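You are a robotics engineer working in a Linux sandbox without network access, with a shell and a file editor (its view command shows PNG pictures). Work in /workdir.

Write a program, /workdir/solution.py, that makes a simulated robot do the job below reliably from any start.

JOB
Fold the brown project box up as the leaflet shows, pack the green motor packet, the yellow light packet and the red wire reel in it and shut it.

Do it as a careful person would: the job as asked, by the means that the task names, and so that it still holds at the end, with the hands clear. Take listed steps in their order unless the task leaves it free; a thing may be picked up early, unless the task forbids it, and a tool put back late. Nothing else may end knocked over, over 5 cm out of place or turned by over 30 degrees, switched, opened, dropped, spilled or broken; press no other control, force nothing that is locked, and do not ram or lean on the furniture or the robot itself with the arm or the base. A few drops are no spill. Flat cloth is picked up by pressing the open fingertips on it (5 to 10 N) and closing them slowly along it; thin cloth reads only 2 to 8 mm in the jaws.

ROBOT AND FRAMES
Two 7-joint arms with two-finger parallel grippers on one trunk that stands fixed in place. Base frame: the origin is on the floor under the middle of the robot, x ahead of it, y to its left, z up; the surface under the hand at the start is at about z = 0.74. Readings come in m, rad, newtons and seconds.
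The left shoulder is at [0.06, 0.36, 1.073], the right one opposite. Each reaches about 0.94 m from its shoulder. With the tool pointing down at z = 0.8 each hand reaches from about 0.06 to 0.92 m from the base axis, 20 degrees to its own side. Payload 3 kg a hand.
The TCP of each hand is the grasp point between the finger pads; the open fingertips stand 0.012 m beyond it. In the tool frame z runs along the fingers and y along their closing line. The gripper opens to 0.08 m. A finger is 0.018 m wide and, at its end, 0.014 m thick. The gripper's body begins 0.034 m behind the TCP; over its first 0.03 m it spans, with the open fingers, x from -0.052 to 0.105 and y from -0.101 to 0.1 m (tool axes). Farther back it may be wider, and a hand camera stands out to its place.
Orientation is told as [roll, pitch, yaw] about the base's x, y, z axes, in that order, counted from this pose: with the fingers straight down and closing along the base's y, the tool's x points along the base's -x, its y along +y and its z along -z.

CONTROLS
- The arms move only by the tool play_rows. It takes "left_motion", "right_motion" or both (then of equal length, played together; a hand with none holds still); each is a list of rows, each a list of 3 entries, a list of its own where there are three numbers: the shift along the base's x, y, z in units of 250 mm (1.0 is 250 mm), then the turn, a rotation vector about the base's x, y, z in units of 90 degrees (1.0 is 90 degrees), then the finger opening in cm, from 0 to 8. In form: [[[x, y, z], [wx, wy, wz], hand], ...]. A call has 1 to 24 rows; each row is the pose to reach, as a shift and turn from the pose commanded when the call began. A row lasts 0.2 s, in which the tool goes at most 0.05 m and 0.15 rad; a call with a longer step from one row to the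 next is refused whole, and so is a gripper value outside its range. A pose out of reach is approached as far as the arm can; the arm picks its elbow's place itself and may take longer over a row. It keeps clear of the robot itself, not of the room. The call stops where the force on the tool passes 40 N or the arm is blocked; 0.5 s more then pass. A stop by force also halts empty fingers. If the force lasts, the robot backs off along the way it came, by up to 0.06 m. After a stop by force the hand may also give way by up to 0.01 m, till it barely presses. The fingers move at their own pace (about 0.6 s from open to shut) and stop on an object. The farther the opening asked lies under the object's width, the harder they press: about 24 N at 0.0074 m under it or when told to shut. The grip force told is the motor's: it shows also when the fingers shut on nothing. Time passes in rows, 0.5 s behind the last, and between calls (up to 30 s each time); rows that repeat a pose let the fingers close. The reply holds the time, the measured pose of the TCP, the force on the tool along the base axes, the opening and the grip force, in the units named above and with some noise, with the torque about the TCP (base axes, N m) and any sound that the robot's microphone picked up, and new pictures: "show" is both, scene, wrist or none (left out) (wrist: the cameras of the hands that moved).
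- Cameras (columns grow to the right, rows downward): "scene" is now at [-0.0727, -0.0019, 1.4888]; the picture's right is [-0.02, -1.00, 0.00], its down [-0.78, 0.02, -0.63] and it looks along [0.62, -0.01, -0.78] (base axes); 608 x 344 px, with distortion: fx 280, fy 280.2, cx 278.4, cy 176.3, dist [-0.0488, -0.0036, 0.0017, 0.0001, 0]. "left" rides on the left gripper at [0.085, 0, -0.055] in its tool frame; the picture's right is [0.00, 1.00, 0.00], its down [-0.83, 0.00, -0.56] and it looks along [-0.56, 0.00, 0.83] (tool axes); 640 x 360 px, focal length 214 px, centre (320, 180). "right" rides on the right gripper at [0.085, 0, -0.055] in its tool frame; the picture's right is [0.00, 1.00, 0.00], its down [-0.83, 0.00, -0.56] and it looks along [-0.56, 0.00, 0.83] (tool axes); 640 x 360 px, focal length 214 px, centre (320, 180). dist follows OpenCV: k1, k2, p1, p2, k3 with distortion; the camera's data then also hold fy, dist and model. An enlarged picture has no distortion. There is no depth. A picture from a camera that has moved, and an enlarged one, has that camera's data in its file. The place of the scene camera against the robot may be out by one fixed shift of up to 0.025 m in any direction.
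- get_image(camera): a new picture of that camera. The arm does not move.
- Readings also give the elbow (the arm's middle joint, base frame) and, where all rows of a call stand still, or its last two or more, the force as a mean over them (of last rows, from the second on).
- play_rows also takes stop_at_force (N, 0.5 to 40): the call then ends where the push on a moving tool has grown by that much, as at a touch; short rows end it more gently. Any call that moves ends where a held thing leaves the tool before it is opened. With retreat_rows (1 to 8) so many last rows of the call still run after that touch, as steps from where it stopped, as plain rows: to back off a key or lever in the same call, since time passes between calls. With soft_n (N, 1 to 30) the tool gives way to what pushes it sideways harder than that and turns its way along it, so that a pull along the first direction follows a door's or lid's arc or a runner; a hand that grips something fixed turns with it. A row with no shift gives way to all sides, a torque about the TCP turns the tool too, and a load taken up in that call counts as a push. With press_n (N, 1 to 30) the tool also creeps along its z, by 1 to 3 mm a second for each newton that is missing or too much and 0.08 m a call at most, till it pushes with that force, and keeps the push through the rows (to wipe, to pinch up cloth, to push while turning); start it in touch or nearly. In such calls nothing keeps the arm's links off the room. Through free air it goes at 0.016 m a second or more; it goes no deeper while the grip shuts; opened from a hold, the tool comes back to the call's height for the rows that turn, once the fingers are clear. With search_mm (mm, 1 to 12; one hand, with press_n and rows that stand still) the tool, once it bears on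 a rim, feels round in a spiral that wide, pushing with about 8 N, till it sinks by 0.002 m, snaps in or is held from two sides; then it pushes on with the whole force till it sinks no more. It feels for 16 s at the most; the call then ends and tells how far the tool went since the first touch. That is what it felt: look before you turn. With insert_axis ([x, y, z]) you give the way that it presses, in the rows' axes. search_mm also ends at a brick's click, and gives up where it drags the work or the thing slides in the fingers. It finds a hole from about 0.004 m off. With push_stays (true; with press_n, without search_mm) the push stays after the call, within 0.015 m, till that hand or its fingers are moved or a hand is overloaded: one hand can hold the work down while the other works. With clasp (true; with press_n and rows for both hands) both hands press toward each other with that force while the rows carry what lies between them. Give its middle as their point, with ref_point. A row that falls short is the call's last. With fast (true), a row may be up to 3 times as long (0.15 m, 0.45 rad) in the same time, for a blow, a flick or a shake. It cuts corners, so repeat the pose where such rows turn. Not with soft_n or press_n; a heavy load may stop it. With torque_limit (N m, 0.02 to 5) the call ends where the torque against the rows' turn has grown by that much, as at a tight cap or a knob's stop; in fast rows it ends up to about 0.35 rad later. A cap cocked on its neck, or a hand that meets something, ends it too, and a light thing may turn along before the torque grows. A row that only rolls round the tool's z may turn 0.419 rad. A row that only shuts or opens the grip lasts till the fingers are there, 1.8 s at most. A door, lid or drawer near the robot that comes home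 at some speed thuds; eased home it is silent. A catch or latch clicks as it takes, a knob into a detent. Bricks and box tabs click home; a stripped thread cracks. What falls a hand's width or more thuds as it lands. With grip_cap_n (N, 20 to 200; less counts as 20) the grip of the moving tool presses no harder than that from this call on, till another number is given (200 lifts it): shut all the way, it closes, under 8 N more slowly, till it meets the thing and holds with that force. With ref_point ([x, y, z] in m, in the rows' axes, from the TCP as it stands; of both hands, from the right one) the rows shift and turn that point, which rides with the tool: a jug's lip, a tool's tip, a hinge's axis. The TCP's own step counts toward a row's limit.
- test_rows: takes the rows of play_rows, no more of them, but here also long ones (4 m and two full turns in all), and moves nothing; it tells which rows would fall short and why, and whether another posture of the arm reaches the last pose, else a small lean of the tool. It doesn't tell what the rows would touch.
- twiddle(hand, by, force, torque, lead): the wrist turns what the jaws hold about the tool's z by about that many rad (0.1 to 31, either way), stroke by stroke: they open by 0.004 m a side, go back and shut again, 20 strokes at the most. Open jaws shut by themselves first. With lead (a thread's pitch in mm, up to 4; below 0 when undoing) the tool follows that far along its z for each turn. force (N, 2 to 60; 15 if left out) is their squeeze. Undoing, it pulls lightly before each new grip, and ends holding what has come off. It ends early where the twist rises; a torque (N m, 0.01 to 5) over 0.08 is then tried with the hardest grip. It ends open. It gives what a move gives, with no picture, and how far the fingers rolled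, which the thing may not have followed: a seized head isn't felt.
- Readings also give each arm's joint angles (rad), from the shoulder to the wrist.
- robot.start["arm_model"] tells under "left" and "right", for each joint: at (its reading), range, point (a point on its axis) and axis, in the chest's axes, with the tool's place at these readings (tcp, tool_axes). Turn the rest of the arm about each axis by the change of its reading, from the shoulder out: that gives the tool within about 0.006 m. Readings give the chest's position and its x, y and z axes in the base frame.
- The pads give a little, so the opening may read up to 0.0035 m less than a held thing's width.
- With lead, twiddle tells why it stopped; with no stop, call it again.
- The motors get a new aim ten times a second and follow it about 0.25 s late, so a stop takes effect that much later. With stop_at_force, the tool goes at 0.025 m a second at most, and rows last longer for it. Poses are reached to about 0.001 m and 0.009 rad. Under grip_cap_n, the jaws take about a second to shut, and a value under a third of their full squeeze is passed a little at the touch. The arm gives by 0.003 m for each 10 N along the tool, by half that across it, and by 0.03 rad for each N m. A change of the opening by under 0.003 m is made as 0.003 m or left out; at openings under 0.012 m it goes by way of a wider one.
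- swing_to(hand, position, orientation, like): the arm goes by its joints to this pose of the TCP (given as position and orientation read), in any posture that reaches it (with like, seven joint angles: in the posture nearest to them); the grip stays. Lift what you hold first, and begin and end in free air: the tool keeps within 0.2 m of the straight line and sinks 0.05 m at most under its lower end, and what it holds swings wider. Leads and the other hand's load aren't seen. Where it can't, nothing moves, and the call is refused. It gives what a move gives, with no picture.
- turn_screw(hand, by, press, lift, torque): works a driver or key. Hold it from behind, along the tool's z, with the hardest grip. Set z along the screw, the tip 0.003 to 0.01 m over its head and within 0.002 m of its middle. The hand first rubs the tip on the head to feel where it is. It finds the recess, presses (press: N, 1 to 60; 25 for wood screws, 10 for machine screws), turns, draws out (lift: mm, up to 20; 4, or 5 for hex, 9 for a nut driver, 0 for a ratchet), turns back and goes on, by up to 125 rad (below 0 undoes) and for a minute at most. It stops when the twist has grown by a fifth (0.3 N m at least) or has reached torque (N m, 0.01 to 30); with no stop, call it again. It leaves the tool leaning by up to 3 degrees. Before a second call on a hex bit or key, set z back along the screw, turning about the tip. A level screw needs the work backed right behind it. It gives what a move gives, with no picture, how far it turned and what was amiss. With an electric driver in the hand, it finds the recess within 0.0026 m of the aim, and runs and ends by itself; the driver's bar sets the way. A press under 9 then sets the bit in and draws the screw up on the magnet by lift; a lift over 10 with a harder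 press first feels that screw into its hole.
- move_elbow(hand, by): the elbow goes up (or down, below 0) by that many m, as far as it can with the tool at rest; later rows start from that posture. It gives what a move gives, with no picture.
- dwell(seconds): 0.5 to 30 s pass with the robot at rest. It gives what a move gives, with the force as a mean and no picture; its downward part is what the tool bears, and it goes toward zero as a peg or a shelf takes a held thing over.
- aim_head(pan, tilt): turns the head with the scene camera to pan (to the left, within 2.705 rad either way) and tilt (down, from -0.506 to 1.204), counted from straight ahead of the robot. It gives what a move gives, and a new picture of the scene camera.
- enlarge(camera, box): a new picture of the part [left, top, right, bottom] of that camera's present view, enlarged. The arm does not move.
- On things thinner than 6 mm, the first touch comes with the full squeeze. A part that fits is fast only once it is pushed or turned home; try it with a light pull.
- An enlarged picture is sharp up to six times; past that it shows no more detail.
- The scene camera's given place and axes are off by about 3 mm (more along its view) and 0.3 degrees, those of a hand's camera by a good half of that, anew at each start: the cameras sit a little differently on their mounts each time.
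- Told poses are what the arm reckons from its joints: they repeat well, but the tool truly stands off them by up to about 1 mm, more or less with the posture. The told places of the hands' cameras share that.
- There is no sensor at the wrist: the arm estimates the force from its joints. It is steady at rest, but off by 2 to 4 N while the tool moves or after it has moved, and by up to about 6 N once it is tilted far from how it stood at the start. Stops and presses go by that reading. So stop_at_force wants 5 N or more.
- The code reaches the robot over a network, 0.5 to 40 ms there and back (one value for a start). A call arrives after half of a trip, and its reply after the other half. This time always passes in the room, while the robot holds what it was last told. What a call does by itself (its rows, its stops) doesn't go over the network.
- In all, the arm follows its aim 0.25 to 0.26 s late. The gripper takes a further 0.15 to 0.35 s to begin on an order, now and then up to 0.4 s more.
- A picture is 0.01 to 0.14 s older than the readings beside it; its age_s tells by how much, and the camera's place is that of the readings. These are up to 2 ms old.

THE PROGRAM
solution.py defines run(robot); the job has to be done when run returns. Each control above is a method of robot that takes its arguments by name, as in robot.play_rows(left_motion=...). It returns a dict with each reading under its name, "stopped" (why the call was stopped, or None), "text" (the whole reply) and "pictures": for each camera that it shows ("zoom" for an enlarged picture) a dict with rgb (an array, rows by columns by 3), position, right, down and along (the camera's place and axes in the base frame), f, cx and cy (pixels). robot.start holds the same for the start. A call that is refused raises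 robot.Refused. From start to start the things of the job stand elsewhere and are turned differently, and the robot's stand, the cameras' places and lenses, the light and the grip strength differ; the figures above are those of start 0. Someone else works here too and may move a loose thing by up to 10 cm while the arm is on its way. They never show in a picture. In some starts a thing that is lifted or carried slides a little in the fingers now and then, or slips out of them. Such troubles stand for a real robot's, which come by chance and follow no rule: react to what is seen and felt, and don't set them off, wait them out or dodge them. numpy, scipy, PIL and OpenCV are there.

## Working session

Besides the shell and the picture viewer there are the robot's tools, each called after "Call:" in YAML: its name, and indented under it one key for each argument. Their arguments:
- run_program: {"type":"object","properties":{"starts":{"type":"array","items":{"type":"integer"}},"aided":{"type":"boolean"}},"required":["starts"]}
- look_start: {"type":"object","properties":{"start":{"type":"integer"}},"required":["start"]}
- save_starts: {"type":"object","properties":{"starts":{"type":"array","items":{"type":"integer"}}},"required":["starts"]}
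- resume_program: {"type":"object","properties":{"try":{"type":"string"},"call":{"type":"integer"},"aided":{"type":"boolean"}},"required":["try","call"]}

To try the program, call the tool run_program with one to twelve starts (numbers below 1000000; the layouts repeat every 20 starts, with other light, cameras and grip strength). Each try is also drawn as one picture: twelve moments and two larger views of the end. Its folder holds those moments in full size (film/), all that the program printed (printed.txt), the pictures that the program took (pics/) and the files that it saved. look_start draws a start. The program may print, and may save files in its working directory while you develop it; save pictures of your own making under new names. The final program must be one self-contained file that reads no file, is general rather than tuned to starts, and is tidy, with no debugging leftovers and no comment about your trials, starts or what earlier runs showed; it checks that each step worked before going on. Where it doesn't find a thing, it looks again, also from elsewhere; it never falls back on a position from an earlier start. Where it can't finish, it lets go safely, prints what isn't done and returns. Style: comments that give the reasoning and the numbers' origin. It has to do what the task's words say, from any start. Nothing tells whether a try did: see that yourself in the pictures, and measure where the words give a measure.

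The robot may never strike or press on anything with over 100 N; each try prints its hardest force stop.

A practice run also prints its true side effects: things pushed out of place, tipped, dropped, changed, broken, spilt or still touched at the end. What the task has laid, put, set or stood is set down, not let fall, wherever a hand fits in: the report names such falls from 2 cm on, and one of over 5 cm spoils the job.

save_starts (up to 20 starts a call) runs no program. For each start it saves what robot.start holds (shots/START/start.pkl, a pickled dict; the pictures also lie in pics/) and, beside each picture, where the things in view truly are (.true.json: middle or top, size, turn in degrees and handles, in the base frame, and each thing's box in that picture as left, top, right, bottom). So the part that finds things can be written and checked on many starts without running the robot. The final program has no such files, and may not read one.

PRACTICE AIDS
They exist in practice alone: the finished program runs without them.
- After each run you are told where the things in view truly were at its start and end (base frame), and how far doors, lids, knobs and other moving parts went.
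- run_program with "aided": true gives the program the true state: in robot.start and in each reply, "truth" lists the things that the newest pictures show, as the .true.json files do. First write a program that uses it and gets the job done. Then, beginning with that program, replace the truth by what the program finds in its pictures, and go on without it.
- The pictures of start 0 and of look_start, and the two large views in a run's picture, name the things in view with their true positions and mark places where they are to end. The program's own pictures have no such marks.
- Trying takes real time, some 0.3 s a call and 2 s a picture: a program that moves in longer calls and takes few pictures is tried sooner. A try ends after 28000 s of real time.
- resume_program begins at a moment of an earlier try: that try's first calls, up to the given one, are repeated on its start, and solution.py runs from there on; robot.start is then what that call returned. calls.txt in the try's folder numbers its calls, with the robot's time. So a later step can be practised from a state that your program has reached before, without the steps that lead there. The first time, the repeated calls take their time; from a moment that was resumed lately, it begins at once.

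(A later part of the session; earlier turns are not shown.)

```bash
cd /workdir; cat src/a_base.py src/b_view.py src/c_model.py
```

```text
"""Folds the project box, packs the two packets and the reel in it and shuts it.

Lengths are in mm and angles in degrees. The box frame has its origin on the table under the
middle of the box's floor, X along the front wall, Y toward the lid and Z up. The blank is first
turned so that its lid lies to the robot's left: then one hand can hold it down while the other
folds. Card springs back to about 0.6 of the angle that it was held at, so every flap that has
to stand by itself is bent well past its place and held there for a while.
"""
import re
from collections import namedtuple
from functools import partial

import cv2
import numpy as np
from scipy import ndimage
from scipy.spatial.transform import Rotation

TABLE = 740.0       # the table's height as given; the fingers feel for it where a mm matters


class Upset(Exception):
    """A move was stopped, or something is not where it was taken to be: look again and retry."""


class GiveUp(Exception):
    """The job cannot be carried on."""


# ---------------------------------------------------------------- geometry

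def sind(a):
    return np.sin(np.radians(a))


def cosd(a):
    return np.cos(np.radians(a))


def unit(a):
    return np.array([cosd(a), sind(a)])


def wrap(a, middle=0.0):
    return (a - middle + 180) % 360 - 180 + middle


def matrix(rotvec):
    return Rotation.from_rotvec(rotvec).as_matrix()


def rotvec(R):
    return Rotation.from_matrix(R).as_rotvec()


def about(axis, a):
    return matrix(np.radians(a) * np.eye(3)['xyz'.index(axis)])


DOWN = np.diag([-1.0, 1.0, -1.0])   # the tool's axes at orientation zero
Pose = namedtuple('Pose', 'p R o')  # point between the fingertips, tool axes, opening


def moved(q, x=0.0, y=0.0, z=0.0):
    return q._replace(p=q.p + [x, y, z])


class Frame:
    """An upright frame on the table."""

    def __init__(self, x, y, yaw):
        self.c = np.array([x, y, TABLE])
        self.yaw = wrap(yaw)
        self.R = about('z', yaw)

    def point(self, x, y, z=0.0):
        return self.c + self.R @ [x, y, z]

    def place(self, points):
        return self.c + points @ self.R.T

    def local(self, points):
        return (points - self.c) @ self.R

    def pose(self, x, y, z, heading, o=0.0, lx=0.0, ly=0.0, ref=(0.0, 0.0)):
        """A hand pointing down, turned to `heading`, its wrist leaning by lx toward X and by ly
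        toward Y. The fingertip point that lies `ref` (along X, Y) off their middle is at x, y, z."""
        lean = self.R @ about('x', -ly) @ about('y', lx)
        return Pose(self.point(x, y, z) - lean @ [*ref, 0.0], lean @ about('z', heading) @ DOWN, o)


# ---------------------------------------------------------------- pictures

class View:
    """A picture with its camera. `fix` corrects the camera's mount: a shift and a turn (rad) in
    its own axes."""

    def __init__(self, picture, fix):
        self.picture, self.fix = picture, fix
        self.rgb = picture['rgb'].astype(np.float32)
        self.axes = np.array([picture['right'], picture['down'], picture['along']])
        self.place = 1000 * np.array(picture['position'])
        # Ratios of the channels don't change with shade, and a colour cast only shifts their logs.
        red, green, blue = np.log(cv2.GaussianBlur(self.rgb, (0, 0), 0.8) + 4).transpose(2, 0, 1)
        self.hue = np.dstack([red - green, green - blue])
        self.brown = red - blue
        self.light = np.log(self.rgb.mean(2) + 4)

    def project(self, points, fix=None):
        fix = self.fix if fix is None else fix
        d = ((points - self.place) @ self.axes.T - fix[:3]) @ matrix(fix[3:])
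        xy = d[..., :2] / np.maximum(d[..., 2:], 1.0)
        k1, k2, p1, p2, _ = self.picture.get('dist', np.zeros(5))
        x, y = np.moveaxis(np.clip(xy, -2, 2), -1, 0)
        r2 = x * x + y * y
        xy = xy * (1 + k1 * r2 + k2 * r2 * r2)[..., None] + np.stack(
            [2 * p1 * x * y + p2 * (r2 + 2 * x * x), p1 * (r2 + 2 * y * y) + 2 * p2 * x * y], -1)
        return self.picture['f'] * xy + [self.picture['cx'] - 0.5, self.picture['cy'] - 0.5]

    def on_plane(self, uv, z):
        """The point at height z that shows at this pixel."""
        eye = self.place + self.fix[:3] @ self.axes
        to_base = matrix(self.fix[3:]).T @ self.axes
        aim = np.zeros(2)
        for _ in range(5):
            aim += (uv - self.project(eye + 500 * np.r_[aim, 1] @ to_base)) / self.picture['f']
        ray = np.r_[aim, 1] @ to_base
        return eye + ray * (z - eye[2]) / min(ray[2], -1e-3)

    def scale(self, point):
        """Pixels per mm at that point."""
        return self.picture['f'] / max((point - self.place) @ self.axes[2], 30.0)

    @staticmethod
    def sample(image, uv):
        """The image at these pixels, nan outside it."""
        if image.ndim == 3:
            return np.stack([View.sample(layer, uv) for layer in image.transpose(2, 0, 1)], -1)
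        return ndimage.map_coordinates(image, [uv[..., 1], uv[..., 0]], order=1, cval=np.nan)


# ---------------------------------------------------------------- the blank

def whole(*half):
    """An outline from its right half."""
    return np.array([*half, *[(-x, y) for x, y in half[::-1]]], float)


def panels():
    """name: (parent, a point of the crease, the crease's direction, convex outline) of the flat
    blank, measured in rectified close-ups. The card is 3 thick and bends about its middle."""
    found = {'floor': (None, (0, 0), (1, 0), whole((89, -56.6), (89, 56.6))),
             'front wall': ('floor', (0, -56.6), (-1, 0), whole((90.3, -99.6), (90.3, -56.6))),
             'wall top': ('front wall', (0, -99.6), (-1, 0), whole((86.5, -106.5), (86.5, -99.6))),
             'inner wall': ('wall top', (0, -106.5), (-1, 0), whole((83.7, -145.5), (86.5, -106.5))),
             'back wall': ('floor', (0, 56.6), (1, 0), whole((89, 56.6), (89, 99.6))),
             'lid': ('back wall', (0, 99.6), (1, 0), whole((84.7, 99.6), (84.7, 202.7))),
             'flap': ('lid', (0, 202.7), (1, 0), whole((79, 202.7), (67, 237.3)))}
    for s, end in ((-1, 'near '), (1, 'far ')):
        for name, parent, point, axis, outline in (
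                ('side', 'floor', (89, 0), (0, -s), ((89, -53), (131.5, -53), (131.5, 53), (89, 53))),
                ('front ear', end + 'side', (0, -53), (-1, 0),
                 ((93, -53), (93, -107.6), (121, -107.6), (130, -87), (130, -53))),
                ('back ear', end + 'side', (0, 53), (1, 0),
                 ((93, 53), (130, 53), (130, 86), (120.5, 103.5), (93, 103.5))),
                ('tab', 'inner wall', (0, -145.5), (-1, 0), ((32, -145.5), (34, -148.7), (66, -148.7), (68, -145.5))),
                ('wing', 'lid', (84.7, 0), (0, -s),
                 ((84.7, 105), (98, 111.5), (110, 128), (120, 146.5), (120, 183), (84.7, 196)))):
            found[end + name] = (parent, (s * point[0], point[1]), axis, np.array(outline, float) * [s, 1])
    return found


PANELS = panels()


def folded(angles):
    """name: (R, t) that takes a panel from the flat blank to its place at these crease angles."""
    placed = {None: (np.eye(3), np.zeros(3))}
    for name, (parent, point, axis, _) in PANELS.items():
        R, t = placed[parent]
        turn = matrix(np.radians(angles.get(name, 0.0)) * np.array([*axis, 0.0]))
        point = np.array([*point, 1.5])
        placed[name] = (R @ turn, R @ (point - turn @ point) + t)
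    return placed


def slab(outline, height):
    return np.array([[x, y, z] for z in (0.0, height) for x, y in outline])


def silhouette(view, solids):
    cover = np.zeros(view.light.shape, np.uint8)
    for corners in solids:
        uv = np.clip(view.project(corners), -5000, 5000)
        cv2.fillConvexPoly(cover, cv2.convexHull(np.round(16 * uv).astype(np.int32)), 1, shift=4)
    return cover


def rim(view, solids):
    """Points along the joint silhouette of convex solids, given by their corners.

    Each is (solid, corner, next corner, share of the way between them) and comes with its
    outward normal in the picture."""
    points, normals, pixels = [], [], []
    for k, corners in enumerate(solids):
        uv = np.clip(view.project(corners), -5000, 5000)
        hull = cv2.convexHull(uv.astype(np.float32), returnPoints=False).ravel()
        for i, j in zip(hull, np.roll(hull, -1)):
            along = uv[j] - uv[i]
            count = int(np.linalg.norm(along) / 5)
            for share in (np.arange(count) + 0.5) / max(count, 1):
                points.append((k, i, j, share))
                normals.append(np.array([along[1], -along[0]]) / np.linalg.norm(along))
                pixels.append(uv[i] + share * along)
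    points, normals, pixels = np.reshape(points, (-1, 4)), np.reshape(normals, (-1, 2)), np.reshape(pixels, (-1, 2))
    cover = silhouette(view, solids).astype(np.float32)
    free = np.all([view.sample(cover, pixels + d * normals) < 0.1 for d in (2.5, 5, 8)], 0)
    return points[free], normals[free]


def on_rim(points, solids):
    first = np.cumsum([0] + [len(s) for s in solids])[points[:, 0].astype(int)]
    corners, share = np.vstack(solids), points[:, 3:]
    return corners[first + points[:, 1].astype(int)] * (1 - share) + corners[first + points[:, 2].astype(int)] * share


def edge_offsets(image, uv, normals, reach, contrast):
    """How far along each normal `image` falls most steeply; nan where it falls by less than
    `contrast`, as where a hand is in the way."""
    steps = np.arange(-reach - 3, reach + 3.01, 0.5)
    across = normals[:, ::-1] * [1, -1]
    profile = np.mean([View.sample(image, (uv + t * across)[:, None] + steps[:, None] * normals[:, None])
                       for t in (-2, 0, 2)], 0)
    seen = ~np.isnan(profile).any(1)
    profile = np.nan_to_num(profile)
    slope = -ndimage.gaussian_filter1d(profile, 2, axis=1, order=1, mode='nearest')
    rows, at = np.arange(len(uv)), slope[:, 6:-6].argmax(1) + 6
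    before, peak, after = (slope[rows, at + d] for d in (-1, 0, 1))
    fine = np.clip((after - before) / (2 * np.maximum(2 * peak - before - after, 1e-9)), -1, 1)
    seen &= (profile[rows, at - 6] - profile[rows, at + 6] > contrast) & (peak >= np.maximum(before, after))
    return np.where(seen, steps[at] + 0.5 * fine, np.nan)


def align(views, shape, start, spread, reaches, contrast=0.17):
    """Moves a model onto the edges in pictures (robust Gauss-Newton).

    views: (view, image that is high on the thing, its camera's fix as a function of the unknowns).
    shape: the model's solids as a function of the unknowns, which are held to `start` by `spread`.
    reaches: how far edges are sought in each round, in mm.
    Returns the unknowns and, for each view, the share of the rim that has an edge within 1.5 mm."""
    start, spread = np.array(start, float), np.array(spread, float)
    x = start.copy()
    for reach in reaches:
        nudged = [x + 0.01 * d for d in np.diag(spread)]
        solids, others = shape(x), [shape(y) for y in nudged]
        rows, misses = [], []
        for view, image, fix in views:
            view.fix = fix(x)
            points, normals = rim(view, solids)
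            if not len(points):
                return x, np.zeros(len(views))
            places = on_rim(points, solids)
            uv, scale = view.project(places), view.scale(places.mean(0))
            misses.append(edge_offsets(image, uv, normals, max(2.5, round(reach * scale)), contrast) / scale)
            rows.append(np.transpose([((view.project(on_rim(points, s), fix(y)) - uv) * normals).sum(1)
                                      for s, y in zip(others, nudged)]) / (0.01 * scale))
        # Neighbouring points share their errors: a picture is worth some 60 measurements to 1 mm.
        worth = np.concatenate([~np.isnan(miss) * min(1, 60 / len(miss)) for miss in misses])
        J, miss, step = np.vstack(rows), np.nan_to_num(np.concatenate(misses)), np.zeros(len(x))
        for soft in (reach, reach / 2, reach / 4, reach / 4):
            weight = worth / (1 + ((miss - J @ step) / max(soft, 0.8)) ** 2) ** 2
            step = np.linalg.solve(J.T @ (weight[:, None] * J) + np.eye(len(x)),
                                   J.T @ (weight * miss) - (x - start) / spread)
        x = x + step * spread
    return x, np.array([np.mean(abs(miss - J @ step) < 1.5) for miss, J in zip(misses, rows)])


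def box_solids(frame, angles):
    placed = folded(angles)
    return [frame.place(slab(panel[3], 3.0) @ placed[name][0].T + placed[name][1]) for name, panel in PANELS.items()]
```

```bash
cd /workdir; cat src/d_find.py
```

```text
# ---------------------------------------------------------------- finding things

# Hues are log(red / green) and log(green / blue). The card's is given against the table's.
CARD_HUE = np.array([0.15, 0.18])
MIDDLE = 44.0       # Y of the flat blank's middle


def card_and_table(hue):
    """Where hues, counted from the table's, are those of card and of bare table. Card that lies
    in the shade of card is up to twice as brown; the robot is grey, so less brown than the table."""
    brown = hue @ CARD_HUE / (CARD_HUE @ CARD_HUE)
    off = abs(hue @ [CARD_HUE[1], -CARD_HUE[0]]) / np.linalg.norm(CARD_HUE)
    return (brown > 0.5) & (brown < 2.4) & (off < 0.1), (abs(brown) < 0.27) & (off < 0.05), brown < -0.35


class BoxView:
    """A picture of the box, to be held against the model."""

    def __init__(self, view, table_hue):
        self.view = view
        self.card, self.bare, robot = card_and_table(view.hue - table_hue)
        self.brown = np.where(ndimage.binary_opening(robot), np.nan, view.brown)
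        self.cut = self.brown - view.light / 2      # cut edges are both browner and darker than faces

    def misfit(self, frame, angles, slack=0):
        """The area (mm2) where card shows in place of table or table in place of card, leaving out
        what lies within `slack` pixels of the model's outline."""
        cover = silhouette(self.view, box_solids(frame, angles))
        kernel = np.ones((2 * slack + 1,) * 2, np.uint8)
        wrong = self.bare & (cv2.erode(cover, kernel) > 0) | self.card & (cv2.dilate(cover, kernel) == 0)
        return wrong.sum() / self.view.scale(frame.c) ** 2

    def cut_edges(self, frame, angles, names):
        """The length (mm) over which these panels' edges lie on lines that look like cut edges."""
        total, scale = 0.0, self.view.scale(frame.c)
        for name, corners in zip(PANELS, box_solids(frame, angles)):
            if name not in names:
                continue
            uv = self.view.project(corners.reshape(2, -1, 3).mean(0))
            for a, b in zip(uv, np.roll(uv, -1, 0)):
                length = np.linalg.norm(b - a)
                pieces = int(length / scale / 8)      # the flutes make a dash every 8 mm or so
                if pieces:
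                    line = np.linspace(a, b, 8 * pieces).reshape(pieces, 8, 2)
                    normal = (b - a)[::-1] * [1, -1] / length
                    left, on, right = (View.sample(self.cut, line + 3.2 * scale * d * normal).mean(1) for d in (-1, 0, 1))
                    total += 8 * np.nansum(np.clip((on - np.maximum(left, right)) / 0.2, 0, 1))
        return total

    def crease(self, frame, angles, name):
        """The angle of that crease that fits best."""
        moving = {name}
        for panel, (parent, *_) in PANELS.items():
            if parent in moving:
                moving.add(panel)

        def fit(angle):
            tried = {**angles, name: angle}
            return self.cut_edges(frame, tried, moving) - self.misfit(frame, tried) / 10
        rough = max(np.arange(-14 if 'ear' in name else 0, 126, 2.0), key=fit)
        return max(rough + np.arange(-1.5, 2, 0.5), key=fit)

    def place(self, frame, angles, loose, reaches):
        """The box's frame, with the `loose` creases left some play, and the share of its outline that fits."""
        def shape(x):
            return box_solids(Frame(*x[:3]), {**angles, **dict(zip(loose, x[3:]))})
        x, share = align([(self.view, self.brown, lambda x: self.view.fix)], shape,
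                         [*frame.c[:2], frame.yaw, *map(angles.get, loose)],
                         [reaches[0], reaches[0], reaches[0] / 2] + [3] * len(loose), reaches)
        return Frame(*x[:3]), share[0]


class TopView:
    """The table as seen from straight above, with rows along x and columns along y."""
    STEP = 4.0

    def __init__(self, view):
        x, y = np.meshgrid(np.arange(120, 1100, self.STEP), np.arange(-700, 700, self.STEP), indexing='ij')
        self.xy, self.eye = np.dstack([x, y]), view.place
        uv = view.project(np.dstack([x, y, np.full_like(x, TABLE)]))
        hue = np.nan_to_num(view.sample(view.hue, uv), nan=9.0)
        light = np.nan_to_num(view.sample(ndimage.gaussian_filter(view.light, 1), uv))
        # Most of what lies in front of the robot is bare table, so the commonest hue is its hue.
        ahead = (abs(x - 570) < 200) & (abs(y) < 380)
        self.table_hue = np.median(hue[ahead], 0)
        for _ in range(6):
            like = np.linalg.norm(hue - self.table_hue, axis=2) < 0.07
            self.table_hue = hue[like & ahead].mean(0)
        self.card = card_and_table(hue - self.table_hue)[0]
        # The floor has the table's hue but little more than half its brightness.
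        self.bare = card_and_table(ndimage.gaussian_filter(hue - self.table_hue, (1, 1, 0)))[1] & (
            light > np.median(light[like & ahead]) - 0.3)

    def cell(self, point):
        cell = np.round((np.asarray(point)[..., :2] - self.xy[0, 0]) / self.STEP).astype(int)
        return np.clip(cell, 0, np.array(self.card.shape) - 1)

    def cover(self, frame, angles):
        """The cells that the box hides from the camera."""
        mask = np.zeros(self.card.shape, np.uint8)
        for corners in box_solids(frame, angles):
            shadow = self.eye + (corners - self.eye) * (TABLE - self.eye[2]) / (corners[:, 2:] - self.eye[2])
            cv2.fillConvexPoly(mask, cv2.convexHull(self.cell(shadow)[:, ::-1].astype(np.int32)), 1)
        return mask > 0

    def box(self, angles, near):
        """The box's rough place, by matching the shape that it would show at `near`, and the share
        of that shape that matches."""
        best, half = (0.0, None), 62
        row, column = self.cell(near)
        card = np.pad(self.card, half).astype(np.float32)
        for yaw in range(0, 360, 5):
            shift = about('z', yaw)[:2, 1] * MIDDLE
            mask = np.pad(self.cover(Frame(*(self.xy[row, column] - shift), yaw), angles), half)
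            mask = mask[row:row + 2 * half + 1, column:column + 2 * half + 1]
            pattern = 2.0 * mask - ndimage.binary_dilation(mask, iterations=5)
            score = cv2.matchTemplate(card, pattern.astype(np.float32), cv2.TM_CCORR) / mask.sum()
            if score.max() > best[0]:
                best = (score.max(), Frame(*(self.xy[np.unravel_index(score.argmax(), score.shape)] - shift), yaw))
        return best[::-1]

    def room(self, frame, spots):
        """The x of the table's front edge and, for each cell, how far it is from the other edges
        and from all but the job's things."""
        ours = self.cover(frame, {})
        for spot in spots:
            ours |= np.linalg.norm(self.xy - spot[:2], axis=2) < 45
        table = ndimage.binary_opening(self.bare, iterations=2)
        # The things' shadows count as table too.
        parts, _ = ndimage.label(table | ndimage.binary_dilation(ours, iterations=4))
        free = parts == parts[tuple(self.cell(frame.c))]
        edge = ((free & table).sum(1) > 200 / self.STEP).argmax()
        free[:edge + 4] = True
        free = ndimage.binary_closing(np.pad(free, 2, 'edge'), iterations=2)[2:-2, 2:-2]
        return self.xy[edge, 0, 0], ndimage.distance_transform_edt(free) * self.STEP


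# A thing's pixels are those whose hue, weighed by `tint`, passes `least`: about halfway between its
# own and those of card and table. The slots keep 4 mm between things, fingers and walls.
Item = namedtuple('Item', 'name size tint least hand slot')
ITEMS = (Item('green motor packet', (58, 38, 20), (-1.0, 0.0), 0.15, 'left', (38, -13)),
         Item('yellow light packet', (55, 36, 18), (-0.3, 1.0), 0.5, 'left', (-38, -13)),
         Item('red wire reel', (42, 42, 20), (1.0, -0.6), 0.27, 'right', (0, 32)))
Found = namedtuple('Found', 'frame size')       # the frame's X runs along the thing's length


def item_solid(frame, size, floor):
    if size[0] == size[1]:
        # Only the reel's label and wire are red; its white flanges stand 3 mm beyond them.
        outline = (size[0] / 2 - 3) * unit(np.arange(0, 360, 30)).T
    else:
        outline = whole((size[0] / 2, -size[1] / 2), (size[0] / 2, size[1] / 2))
    return frame.place(slab(outline, size[2]) + [0, 0, floor])


def overlap(a, b):
    """Shared area over joint area of two convex outlines."""
    a, b = (cv2.convexHull(np.float32(points)) for points in (a, b))
    shared = cv2.intersectConvexConvex(a, b)[0]
    return shared / max(cv2.contourArea(a) + cv2.contourArea(b) - shared, 1.0)


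def find_item(view, item, near, within, floor=0.0):
    """The thing of that colour and shape that lies within this distance of `near`, or None."""
    tint = view.hue @ np.float32(item.tint)
    mask = (tint > item.least) & (view.light > 2.6)
    gap = max(1, round(3 * view.scale(near)))           # bridges the lettering
    parts, _ = ndimage.label(ndimage.binary_dilation(ndimage.binary_opening(mask), iterations=gap))
    length, width, height = item.size
    lying = [item.size] if length == width else [item.size, (length, height, width)]
    best = (0.6, None)
    for k, window in enumerate(ndimage.find_objects(parts), 1):
        pixels = np.argwhere(mask[window] & (parts[window] == k))[:, ::-1] + [window[1].start, window[0].start]
        if len(pixels) < 15:
            continue
        hull = cv2.convexHull(np.float32(pixels))[:, 0]
        middle = (hull.min(0) + hull.max(0)) / 2
        for size in lying:
            place = view.on_plane(middle, TABLE + floor + size[2] / 2)
            if np.linalg.norm((place - near)[:2]) > within:
                continue
            for yaw in range(0, 180, 10):
                frame = Frame(*place[:2], yaw)
                # A packet is taken to stand on its side only where that fits clearly better.
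                score = overlap(hull, view.project(item_solid(frame, size, floor))) - 0.08 * (size != item.size)
                if score > best[0]:
                    best = (score, Found(frame, size))
    if best[1] is None:
        return None
    frame, size = best[1]
    x, _ = align([(view, tint, lambda x: view.fix)], lambda x: [item_solid(Frame(*x), size, floor)],
                 [*frame.c[:2], frame.yaw], (3, 3, 8), (4, 3, 2), 0.2)
    return Found(Frame(*x), size)
```

```bash
cd /workdir; cat src/e_arms.py src/f_bench.py
```

```text
# ---------------------------------------------------------------- the arms

TIP = 12.0          # the fingertips stand this far beyond the TCP
HALF = 8.7          # half a finger's width
BACK = 13.7         # from a finger's pad to its back
SIDE = {'left': 1, 'right': -1}
ACROSS = {'left': -90, 'right': 90}     # closing along X, the camera away from the other hand


def heading(hand, R):
    """A tool's turn about the vertical, within that wrist's range, and its lean."""
    axis = np.cross([0, 0, -1], R[:, 2])
    lean = matrix(axis * np.arctan2(np.linalg.norm(axis), -R[2, 2]) / max(np.linalg.norm(axis), 1e-9))
    x = -(lean.T @ R)[:, 0]
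    return wrap(np.degrees(np.arctan2(x[1], x[0])), -80 * SIDE[hand]), lean


def tcp(q):
    return q.p - TIP * q.R[:, 2]


class Arms:
    """Plays lists of poses. `aim` is what each hand was last told: where it presses on
    something, it lags behind that by 1 mm for each 2 to 3 N."""

    def __init__(self, robot):
        self.robot, self.readings = robot, dict(robot.start)
        self.aim = {hand: self.pose(hand) for hand in SIDE}
        self.clicks = 0

    def call(self, control, **arguments):
        try:
            reply = getattr(self.robot, control)(**arguments)
        except self.robot.Refused as refusal:
            raise Upset(f'{control} was refused: {refusal}')
        self.readings.update(reply)
        self.clicks += sum(line.count('click') for line in reply['text'].split('\n') if line.startswith('heard'))
        return reply

    def wait(self, seconds):
        self.call('dwell', seconds=seconds)

    def pose(self, hand):
        R = Rotation.from_euler('xyz', self.readings[hand + '_orientation']).as_matrix() @ DOWN
        return Pose(1000 * np.array(self.readings[hand + '_position']) + TIP * R[:, 2], R,
                    1000 * self.readings[hand + '_opening'])

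    def lag(self, hand):
        return self.pose(hand).p - self.aim[hand].p

    def sync(self, hand):
        self.aim[hand] = self.pose(hand)._replace(o=self.aim[hand].o)

    def rows(self, ways):
        """The hands' ways, cut into equally many rows of at most 40 mm and 0.13 rad."""
        rows = {hand: [self.aim[hand]] for hand in ways}
        for k in range(max(map(len, ways.values()))):
            legs = {hand: (rows[hand][-1], way[min(k, len(way) - 1)]) for hand, way in ways.items()}
            count = 1 + int(max(max(np.linalg.norm(b.p - a.p) / 40.01, np.linalg.norm(rotvec(b.R @ a.R.T)) / 0.13)
                                for a, b in legs.values()))
            for hand, (a, b) in legs.items():
                rows[hand] += [Pose(a.p + t * (b.p - a.p), matrix(t * rotvec(b.R @ a.R.T)) @ a.R, b.o)
                               for t in np.arange(1, count + 1) / count]
        return {hand: poses[1:] for hand, poses in rows.items()}

    def play(self, ways, pinching=False, **options):
        """Takes each hand through its poses; tells whether a touch that was asked for ended that.

        Card that slides between `pinching` fingers is reported as lost, which is no harm."""
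        rows = self.rows(ways)
        while all(rows.values()):
            motions = {hand + '_motion': [[list((tcp(q) - tcp(self.aim[hand])) / 250),
                                           list(rotvec(q.R @ self.aim[hand].R.T) / (np.pi / 2)),
                                           float(np.clip(q.o / 10, 0, 8))] for q in poses[:24]]
                       for hand, poses in rows.items()}
            stop = self.call('play_rows', **motions, **options)['stopped']
            row = re.search(r'row (\d+)', stop or '')
            done = max(int(row[1]), 1) if row else 24
            for hand, poses in rows.items():
                self.aim[hand], rows[hand] = poses[:done][-1], poses[done:]
                if stop:
                    self.sync(hand)
                elif np.linalg.norm(self.lag(hand)) > 14:
                    raise Upset(f'the {hand} hand fell short of its aim')
            if stop and 'left the tool' in stop:
                if not pinching:
                    raise Upset('the hand lost what it held')
                rows = self.rows({hand: poses or [self.aim[hand]] for hand, poses in rows.items()})
            elif stop and 'stop_at_force' in options:
                return True
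            elif stop:
                raise Upset(stop)
        return False

    def move(self, hand, poses, **options):
        return self.play({hand: poses}, **options)

    def way(self, hand, goal, high):
        """Up to `high` over the table, across, and down to the goal; the wrist turns within its range."""
        start = self.aim[hand]
        (turn, lean), (end_turn, end_lean) = heading(hand, start.R), heading(hand, goal.R)
        a, b = (np.maximum(q.p, [-np.inf, -np.inf, TABLE + high]) for q in (start, goal))
        return [start._replace(p=a)] + [
            Pose(a + t * (b - a), matrix(t * rotvec(end_lean @ lean.T)) @ lean
                 @ about('z', turn + t * (end_turn - turn)) @ DOWN, goal.o) for t in (1 / 3, 2 / 3, 1)] + [goal]

    def travel(self, high, **goals):
        self.play({hand: self.way(hand, goal, high) for hand, goal in goals.items()})
        # In free air a hand can only lag where a stop has changed its aim.
        for hand in goals:
            if np.linalg.norm(self.lag(hand)) > 3:
                self.move(hand, [self.aim[hand]] * 2)
            if np.linalg.norm(self.lag(hand)) > 3:
                self.sync(hand)
                self.move(hand, [goals[hand]])


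# ---------------------------------------------------------------- keeping track

class Bench:
    """What is known of the box and the things, and the looks and holds that keep it true."""

    def __init__(self, robot):
        self.arms = Arms(robot)
        self.fix = {camera: np.zeros(6) for camera in ('scene', *SIDE)}
        self.scene = self.table_hue = None
        self.box = Frame(550, 0, 0)     # only says where to look first: in front of the robot
        self.angles, self.locked = {}, set()
        self.found = {}
        self.held = None                # (hand, spot on the box, the hand's pose, the box's frame)

    def picture(self, camera):
        return View(self.arms.call('get_image', camera=camera)['pictures'][camera], self.fix[camera])

    def close_up(self, points, margin):
        """An enlarged scene picture that holds these points and `margin` mm around them."""
        uv, size = self.scene.project(points, self.fix['scene']), np.array(self.scene.light.shape[::-1])
        half = size * min(0.5, ((np.ptp(uv, axis=0) / 2 + margin * self.scene.scale(points.mean(0))) / size).max())
        middle = np.clip((uv.min(0) + uv.max(0)) / 2, half, size - half)
        box = [int(v) for v in np.r_[middle - half, middle + half]]
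        return View(self.arms.call('enlarge', camera='scene', box=box)['pictures']['zoom'], self.fix['scene'])

    def stand_back(self):
        """Both hands go where they hide least of the table, higher than the open lid."""
        self.arms.travel(200, **{hand: Frame(450, 400 * side, 0).pose(0, 0, 230, ACROSS[hand], 80)
                                 for hand, side in SIDE.items()})

    def step_aside(self, *hands, high=70):
        """These hands go to their own sides of the box, out of the camera's and each other's way."""
        x, y, _ = self.box.point(0, MIDDLE)
        self.arms.travel(high, **{hand: Frame(max(x - 20, 430), y, 0).pose(0, 290 * SIDE[hand], 100, ACROSS[hand], 80)
                                  for hand in hands})

    def find_box(self):
        """Seeks the box all over the table."""
        self.stand_back()
        self.scene = self.picture('scene')
        top = TopView(self.scene)
        box, share = top.box(self.angles, self.box.point(0, MIDDLE))
        if share < 0.55:
            raise Upset('the box is not to be seen')
        self.table_hue = top.table_hue
        self.box = self.box_view(box, 70).place(box, self.angles, self.loose(), (25, 15, 8, 4))[0]
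        return top

    def calibrate(self):
        """Fits the three cameras' mounts, and the flat blank's place, to five pictures of the blank.

        The scene camera may be out by 25 mm, the hands' by 2 mm; as each hand looks from two
        directions, its own error doesn't pass for a shift of the blank."""
        def scene_picture():
            return 'scene', self.close_up(np.vstack(box_solids(self.box, {})), 40)
        middle = Frame(*self.box.point(0, MIDDLE)[:2], 0)
        views = [scene_picture()]
        for x, y, turn in ((0, 110, 90), (-90, 130, 0)):
            self.arms.travel(220, **{hand: middle.pose(x, side * y, 220, -side * turn, 80) for hand, side in SIDE.items()})
            self.arms.wait(0.5)
            views += [(hand, self.picture(hand)) for hand in SIDE]
        # A second scene picture shows whether the blank lay still meanwhile.
        self.stand_back()
        views.append(scene_picture())
        first = {camera: 3 + 6 * k for k, camera in enumerate(self.fix)}
        x, shares = align([(view, view.brown, lambda x, k=first[camera]: x[k:k + 6]) for camera, view in views],
                          lambda x: box_solids(Frame(*x[:3]), {}), [*self.box.c[:2], self.box.yaw] + [0] * 18,
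                          [30, 30, 5] + [14] * 3 + [0.004] * 3 + ([1.5] * 3 + [0.002] * 3) * 2, (35, 25, 15, 8, 4, 3, 3))
        if shares.min() < 0.45:
            raise Upset('the pictures of the blank disagree')
        self.box = Frame(*x[:3])
        self.fix = {camera: x[k:k + 6] for camera, k in first.items()}

    def loose(self):
        return [name for name in self.angles if name not in self.locked]

    def box_view(self, frame, margin=25):
        return BoxView(self.close_up(np.vstack(box_solids(frame, self.angles)), margin), self.table_hue)

    def look(self, *creases):
        """Takes the box's place, and the angles of these creases, from a close-up."""
        self.follow()
        seen, box, angles = self.box_view(self.box, 45 if creases else 25), self.box, dict(self.angles)
        for reaches in ((10, 6), (4, 3)):
            for name in creases:
                angles[name] = seen.crease(box, angles, name)
            box, share = seen.place(box, angles, self.loose(), reaches)
        # A box that is held can't have gone far. Another one has if 20 cm2 are amiss.
        if not self.held and (share < 0.25 or seen.misfit(box, angles, slack=4) > 2000):
            raise Upset('the box is not where it was')
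        self.angles = angles
        if share >= 0.25:
            self.box = box
            if self.held:
                self.held = (*self.held[:2], self.arms.pose(self.held[0]), box)

    def follow(self):
        """The hand that holds the box gives way by some mm to the other's push, and the box with it."""
        if self.held:
            hand, _, then, box = self.held
            now = self.arms.pose(hand)
            turn = np.degrees(rotvec(now.R @ then.R.T)[2])
            self.box = Frame(*(now.p + about('z', turn) @ (box.c - then.p))[:2], box.yaw + turn)

    def hold(self, hand, x, y, lean, o=80, top=3):
        """Pins the box with both fingertips on a level face at height `top`.

        The wrist leans away from the other hand's work. An aim 7 mm too deep presses with 21 N."""
        spot = (x, y, lean)
        if self.held and self.held[:2] == (hand, spot):
            return

        def pose(z):
            return self.box.pose(x, y, top + z, ACROSS[hand], o, ly=lean, ref=(0, HALF * np.sign(lean)))
        self.release()
        self.arms.travel(62, **{hand: pose(14)})
        self.look()
        self.arms.move(hand, [pose(z) for z in (10, 4, 2, 0, -2, -4, -6, -7, -7)])
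        if self.arms.lag(hand)[2] < 4:
            raise Upset('the fingers found nothing to hold down')
        self.held = (hand, spot, self.arms.pose(hand), self.box)
        self.look()

    def release(self, back=0):
        """The holding hand eases off, rises and goes `back` to its own side."""
        if self.held:
            self.follow()
            hand, self.held = self.held[0], None
            q = self.arms.aim[hand]
            self.arms.move(hand, [moved(q, z=z) for z in (2, 5, 8, 12)] + [moved(q, y=SIDE[hand] * back, z=20 + back / 8)])

    def let_go(self):
        """Frees both hands after an upset, the holding one last."""
        holder, self.held = self.held and self.held[0], None
        for hand in sorted(SIDE, key=lambda hand: hand == holder):
            for _ in range(3):
                self.arms.sync(hand)
                q = self.arms.aim[hand]._replace(o=min(80, self.arms.pose(hand).o + 12))
                try:
                    self.arms.move(hand, [q] * 2 + [moved(q, z=z) for z in (3, 10, max(10, TABLE + 110 - q.p[2]))])
                    break
                except Upset:
                    continue

    def attempt(self, what, step, *creases, tries=4):
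        """Repeats step(number of the try) till it reports that it has worked."""
        upset = False
        for number in range(tries):
            try:
                if upset:
                    self.let_go()
                    self.find_box()
                    self.look(*creases)
                upset = False
                if step(number):
                    return
                print(f'Not yet able to {what}.')
            except Upset as trouble:
                print(f'While trying to {what}: {trouble}.')
                upset = True
        raise GiveUp(what)
```

```bash
cd /workdir; cat src/g_fold.py
```

```text
# ---------------------------------------------------------------- folding

END = {-1: 'near ', 1: 'far '}
CREEP = 11          # s; a crease that is kept bent goes on setting, with a time constant of 4 s


def outer_face(angle, radius):
    """(distance beyond the crease, height) of a point on the outside of a panel at this angle."""
    return radius * unit(angle) + 1.5 * unit(angle - 90) + [0, 1.5]


class Folder(Bench):
    """The leaflet's steps. Each looks at what it has done and tells whether that will do; where
    a crease only falls a little short, each further try is content with a little less."""

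    def feel_table(self, hand, pose, u):
        """Sets the finger down at u. Returns `pose` corrected by the height of the table as felt."""
        q = pose(u, 0)
        self.arms.travel(62, **{hand: moved(q, z=14)})
        self.arms.move(hand, [moved(q, z=z) for z in (8, 5, 3.5, 2.5, 1.5, 0.5, -0.5, -1.5, -2.5)])
        table = self.arms.pose(hand).p[2] - q.p[2]
        if table > 1.8:
            raise Upset('the finger came down on something')
        return lambda u, z: moved(pose(u, z), z=table)

    def press_edge(self, hand, pose, length):
        """Slides the finger along the table onto a panel's edge till it lags by 4.4 mm: with these
        10 N the edge rises with it by friction. Returns how much farther out the edge was felt."""
        outward, felt = pose(1, 0).p - pose(0, 0).p, 0.0
        self.arms.move(hand, [pose(length + u, z) for u, z in (
            (8, 0), (8, 0.7), (5, 0.5), (2, 0.3), (0, 0.3), (-2, 0.3), (-4, 0.3), (-6, 0.3))])
        for _ in range(3):
            excess = self.arms.lag(hand) @ outward - 4.4
            if abs(excess) < 0.9:
                break
            # A quarter of any push goes into the hand that holds the box.
            before, felt = felt, max(-8, felt + np.clip(excess / 0.75, -5, 5))
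            self.arms.move(hand, [pose(length - 6 + u, 0.3) for u in ((before + felt) / 2, felt)])
        return felt

    def bend(self, hand, pose, name, length, last, seconds=CREEP):
        """Raises a flat flap of that length and keeps it at the angle `last`.

        pose(u, z) puts the lower edge of the finger's back u beyond the crease and z over the table."""
        pose = self.feel_table(hand, pose, length + 8)
        if self.angles.get(name, 0) < 12:
            # A first lift by the edge leaves a gap under it. The finger keeps its pressure as the arm
            # is stiffer upward than sideways: it cuts the arc by up to 9.5 mm.
            felt = self.press_edge(hand, pose, length)
            self.arms.move(hand, [pose(length * cosd(a) - cut + felt, (length - 2) * sind(a)) for a, cut in (
                (3, 6), (7, 6.5), (12, 7.5), (18, 8.5), (25, 9.5), (32, 9.5), (40, 8.5), (46, 7.5))]
                + [pose(length + 2 + felt, 0.6 * length), pose(length + 6 + max(felt, 0), 12)])
            self.follow()
        # The finger goes into that gap and pushes the flap over by its face, 10 mm below the edge.
        radius = length - 10
        self.arms.move(hand, [pose(length + u, z) for u, z in ((5, 4), (2, 2), (-3, 2), (-6, 3))]
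                       + [pose(length * cosd(a) - 4, length * sind(a) - 9) for a in (25, 37, 50, 62)]
                       + [pose(7, radius - 1)]
                       + [pose(*outer_face(a, radius)) for a in (95, 110, 125, 138, 148, 154, 160, 166) if a < last]
                       + [pose(*outer_face(last, radius))])
        self.arms.wait(seconds)
        self.arms.move(hand, [pose(*outer_face(a, radius)) for a in (120, 95) if a < last]
                       + [pose(25, radius + 2), pose(35, 60)])
        self.step_aside(hand)

    def fold_side(self, end, number):
        name = END[end] + 'side'
        self.hold('left', 0, 112, 22)
        # The ears' roots meet the floor at 145 degrees. An aim of 165 presses on with 15 N, which
        # gains the 148 that leave the side upright, and bends the ears back a little.
        self.bend('right', lambda u, z: self.box.pose(end * (89 + u), 15, z, 90, ly=-15, ref=(-end * BACK, -HALF)),
                  name, 42, 165)
        self.angles.update({END[end] + 'front ear': -12, END[end] + 'back ear': -12})
        self.look(name)
        return self.angles[name] > 84 - 2 * number

    def fold_ear(self, end, wall, number):
        """wall: -1 for the front, 1 for the back."""
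        name, hand = END[end] + ('front ear' if wall < 0 else 'back ear'), 'right' if wall < 0 else 'left'
        if wall < 0:
            self.hold('left', 0, 112, 22)
        else:
            self.hold('right', 0, -54, -33, top=46)

        def push(a, o=20, off=0):
            """The outer finger on the outside of the ear, 40 mm from its crease. Pushed low, the
            ear doesn't take its side along."""
            clear = 1.5 + off + BACK / 2 * abs(cosd(a)) + HALF * abs(sind(a))
            x, y = [91, 53] + 40 * unit(a + 90) + clear * unit(a)
            return self.box.pose(end * (x - BACK / 2 - o / 2), wall * y, 7, ACROSS[hand], o)

        def inner(x, y, z, o):
            """The inner finger's pad at x."""
            return self.box.pose(end * (x + o / 2), wall * y, z, ACROSS[hand], o)
        self.arms.travel(62, **{hand: push(0, 50, 30)})
        self.arms.move(hand, [push(0, 50, 12), push(0, 50), push(15, 44), push(30, 36), push(45, 28)]
                       + [push(a) for a in (60, 78, 96, 114, 128, 100)])
        # Then the fingers slide on astride the side and pinch the ear toward it, to 155 degrees.
        self.arms.move(hand, [inner(*row) for row in (
            (30, 75, 12, 20), (35, 102, 20, 40), (58, 104, 24, 56), (58, 85, 24, 56), (58, 65, 24, 56),
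            (56, 45, 24, 56), (60, 26, 24, 50), (66, 25, 24, 36), (70, 25, 24, 20), (70, 25, 24, 20))])
        self.arms.wait(6)
        # They leave along the ear's own arc, so as not to drag the side out of true.
        self.arms.move(hand, [inner(*row) for row in ((60, 28, 24, 30), (50, 45, 24, 41), (48, 70, 24, 46), (48, 70, 60, 46))])
        self.step_aside(hand)
        self.angles[name] = 90
        self.look(name)
        return self.angles[name] > 78 - 4 * number

    def raise_front_wall(self, number):
        """The front wall, its top and the inner wall rise as one flap, 88 mm long."""
        self.hold('left', 0, 30, 17)

        def upright(u, z):
            return self.box.pose(0, -56.6 - u, z, 0, ref=(0, BACK))
        level = self.feel_table('right', upright, 88.4 + 8)

        def pose(u, z, roll=0):
            """The hand rolls back as the flap rises, or its body would meet it."""
            return moved(self.box.pose(0, -56.6 - u, z, 0, ly=-roll, ref=(0, BACK)), *(level(0, 0).p - upright(0, 0).p))
        if self.angles.get('front wall', 0) < 8:
            felt = self.press_edge('right', pose, 88.4)
            self.arms.move('right', [pose((83.4 + felt + min(a, 15) / 8) * cosd(a), 84.4 * sind(a), max(0, a - 15) / 2)
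                                     for a in (2, 4, 7, 11, 15, 20, 26, 32, 39)])
            self.arms.wait(4)
            self.arms.move('right', [pose(84, 45, 10), pose(96, 35, 6), pose(96, 8)])
            self.follow()
        # The ears don't stop this wall, and past upright it would wedge the sides apart.
        self.arms.move('right', [pose(92.5, 2), pose(85.5, 1.5), pose(82.5, 2)] + [
            pose(*radius * unit(a), min(a / 1.5, 12 + a / 4)) for a, radius in (
                (5, 81), (12, 80), (20, 79), (30, 77), (42, 74), (54, 71), (66, 68), (78, 66), (90, 64))])
        self.arms.wait(6)
        self.arms.move('right', [pose(45, 60, 28), pose(80, 55, 20)])
        self.step_aside('right')
        self.angles.update({'wall top': 10, 'inner wall': 0})
        self.look('front wall')
        return self.angles['front wall'] > 35

    def roll_front_wall(self, number):
        """Rolls the inner wall over the ears and presses its two tabs into the floor's slots."""
        self.hold('left', 0, 82, 28)

        def leading(y, z, back=BACK):
            return self.box.pose(0, y, z, 0, 40, ly=-22, ref=(0, 20 + back))

        def curled(wall, curl):
            """On the inner wall, 29 mm out, where the wall top takes 0.56 of the curl."""
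            u, z = 43 * unit(wall) + 6.9 * unit(wall + 0.56 * curl) + outer_face(wall + curl, 29)
            return leading(-56.6 - u, z)

        def astride(o, z, roll=0):
            """The outer pad on the front wall."""
            return self.box.pose(0, -58.6, z - o * sind(roll), 0, o, ly=-roll, ref=(0, -o / 2))

        def above(z, o=0):
            return self.box.pose(0, -53, z, 0, o)
        self.arms.travel(70, right=moved(curled(30, 10), y=-15))
        self.arms.move('right', [curled(*row) for row in (
            (30, 10), (45, 12), (60, 14), (72, 16), (82, 20), (88, 30), (90, 45), (90, 58))])
        # The leading finger's tip takes the inner wall down into the box...
        self.arms.move('right', [leading(y, z, 0) for y, z in ((-27, 59), (-24, 54), (-23, 49), (-23, 44), (-24, 39), (-26, 34))])
        self.angles.update({'front wall': 90, 'wall top': 70, 'inner wall': 60})
        # ...where the other hand has to make room for this one to come upright.
        self.release(back=100)
        # The tabs are longer than the wall is high: the pinch drags the inner wall up as it closes.
        self.arms.move('right', [astride(*row) for row in (
            (40, 29, 16), (40, 23, 9), (37, 17, 3), (36, 10), (32, 7), (26, 7), (26, 7), (21, 9), (21, 9), (16, 11),
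            (16, 11), (12, 13), (12, 13), (8, 14), (8, 14), (0, 14), (0, 14), (0, 14))], pinching=True)
        self.arms.move('right', [astride(0, z) for z in (12, 10, 8, 6, 4.5, 3, 1.5, 0, -1, -2, -3, -4, -4, -4, 0, 3)], pinching=True)
        # The shut fingers then press on the wall top, 8 mm too deep, for 24 N.
        self.arms.move('right', [above(6, 30)] * 3 + [above(25, 30), above(60, 30)] + [above(60)] * 3, pinching=True)
        self.arms.move('right', [above(z) for z in (54, 51, 49, 47, 45, 43, 41, 39, 38, 38, 38)])
        self.arms.move('right', [above(z) for z in (42, 48, 62)])
        if self.arms.clicks < 2:
            self.step_aside('right')
            self.look('front wall')
            return False
        self.angles.update({'front wall': 90, 'wall top': 88, 'inner wall': 91})
        self.angles.update({end + name: 90 for end in END.values() for name in ('side', 'front ear')})
        self.locked = {name for name in self.angles if 'back' not in name}
        return True

    def fold_wing(self, end, number):
        """The wings don't guide themselves into the box, so they have to stay past upright."""
        name = END[end] + 'wing'
        if end < 0:
            self.hold('right', 35, 103, -32, o=40)
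        else:
            self.hold('right', -15, 112, -32)
        self.bend('left', lambda u, z: self.box.pose(end * (84.7 + u), 179, z, -90, ly=24, ref=(-end * BACK, HALF)),
                  name, 35.3, 164 + 4 * (self.angles.get(name, 0) > 60))
        self.look(name)
        return self.angles[name] > 90 - number

    def fold_flap(self, number):
        """The flap is only half bent: its spring against the front wall will keep the lid shut."""
        self.hold('right', -15, 112, -32)
        self.bend('left', lambda u, z: self.box.pose(40, 202.7 + u, z, 0, lx=15, ly=np.clip(z - 3, 0, 20), ref=(HALF, -BACK)),
                  'flap', 34.6, 105, seconds=2)
        self.look('flap')
        return self.angles['flap'] > 40

    def raise_lid(self, number):
        """The back wall and the lid rise as one flap, 147 mm long up to the bent flap's crease."""
        self.hold('right', 0, -54, -33, top=46)

        def under(u, z, roll=0):
            return self.box.pose(0, 56.6 + u, z, 0, ly=roll, ref=(0, -BACK))

        def behind(y, z):
            return self.box.pose(0, y, z, -90, 40, ly=28, ref=(0, -HALF))
        if self.angles.get('back wall', 0) < 8:
            self.arms.travel(62, left=under(183, 14))
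            self.arms.move('left', [under(147.6 + u, z) for u, z in (
                (32, 6), (26, 3), (20, 1.5), (14, 1), (8, 1), (4, 1), (0, 1), (-2, 1), (-4, 1))])
            self.arms.move('left', [under(*142.6 * unit(a), min(30, a)) for a in (1, 2, 4, 7, 11, 15, 20, 26, 32, 39, 46)])
            self.arms.wait(3)
            self.arms.move('left', [under(153, 80, 30), under(188, 60, 25)])
        # That leaves room for both fingertips to go under the lid and take it on by its face.
        chord = [behind(*[56.6, 1.5] + radius * unit(a)) for radius, a in (
            (150, 4), (138, 5), (130, 12), (125, 25), (122, 40), (118, 55), (112, 70), (104, 85))]
        self.arms.travel(55, left=behind(235, 12))
        self.arms.move('left', chord + [behind(*on_lid(50, a)) for a in (100, 110, 120)])
        self.arms.wait(4)
        self.arms.move('left', chord[:4:-1] + [behind(165, 105)])
        self.step_aside('left')
        self.angles.update({'back wall': 46, 'lid': 11})
        self.look('back wall', 'lid')
        return self.angles['back wall'] + self.angles['lid'] > 45

    def shut(self, number):
        """The left hand brings the lid down while the right one tucks the flap in."""
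        def span(radius, a, roll=37):
            """The leading finger on the lid. The other one, 62 mm behind, is beside the back wall."""
            back = BACK * np.clip((180 - a - roll) / 4, 0, 1)
            return self.box.pose(-22, *on_lid(radius, a), 0, 62, ly=roll, ref=(0, -31 - back))

        def clamp(a, roll=37):
            """As span, with the trailing finger on the back wall, which the lid's spring would push out."""
            return span((0.5 - 62 * cosd(roll) - 1.5 * sind(a)) / cosd(a), a, roll)

        def coming(y, z):
            return self.box.pose(-22, y, z, 0, 62, ly=35, ref=(0, -31 - BACK))

        def tuck(y, z):
            return self.box.pose(36, y, z, 90, 80, ly=-25, ref=(0, HALF))

        def seam(z):
            return self.box.pose(0, -47, z, 90, 80)
        self.step_aside('left')
        self.hold('right', 0, -54, -45, top=46)
        self.arms.travel(100, left=coming(215, 100))
        self.arms.move('left', [coming(170, 100), coming(130, 108), coming(100, 122), coming(75, 128)]
                       + [span(*row) for row in ((82, 100), (76, 110), (70, 118), (68, 122), (66, 126), (64.5, 130),
                                                 (63, 134), (62.5, 138), (62, 141))] + [clamp(144), clamp(147)])
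        self.arms.wait(5)
        self.angles.update({'back wall': 91, 'lid': 55})
        self.release(back=45)
        # The fingertips bend the flap in till its edge is past the front wall, and go down with it.
        self.arms.move('right', [tuck(-80, 100), tuck(-59, 101)])
        path = np.array([(148, -57, 90), (148, -53, 86), (149, -48, 80), (150, -43, 76), (152, -39.5, 72),
                         (157, -39, 63), (162, -39.5, 56), (166, -41, 55), (169, -44, 55)])
        path = [a + t * (b - a) for a, b in zip(path, path[1:]) for t in (0, 1 / 3, 2 / 3)] + [path[-1]]
        self.arms.play({'left': [clamp(a + 1) for a, _, _ in path], 'right': [tuck(y, z) for _, y, z in path]})
        self.arms.move('right', [tuck(-52, 56), tuck(-64, 58), tuck(-144, 75)])
        self.arms.move('left', [clamp(172, 35), clamp(174, 32), clamp(175, 30)])
        self.arms.wait(6)
        q = self.arms.aim['left']
        self.arms.move('left', [moved(q, y=y, z=z) for y, z in ((2, 1), (5, 4), (8, 12), (20, 45))])
        self.step_aside('left')
        self.angles.update({'back wall': 88, 'lid': 86, 'flap': 90})
        self.look('lid')
        if self.angles['lid'] < 76:
            return False
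        # Nothing stops the lid at the rim, so the fingers press on its edge and the wall top at once.
        self.arms.travel(75, right=seam(70))
        self.arms.move('right', [seam(z) for z in (62, 56, 52, 49, 47, 45, 43, 42)])
        self.arms.wait(CREEP)
        self.arms.move('right', [seam(z) for z in (44, 47, 52, 70)])
        self.step_aside('right')
        self.look('lid')
        return self.angles['lid'] > 84


def on_lid(radius, a):
    """(Y, Z) on the outside of the lid when the back wall is upright; a is 180 when it is shut."""
    return [56, 43] + outer_face(a, radius)
```

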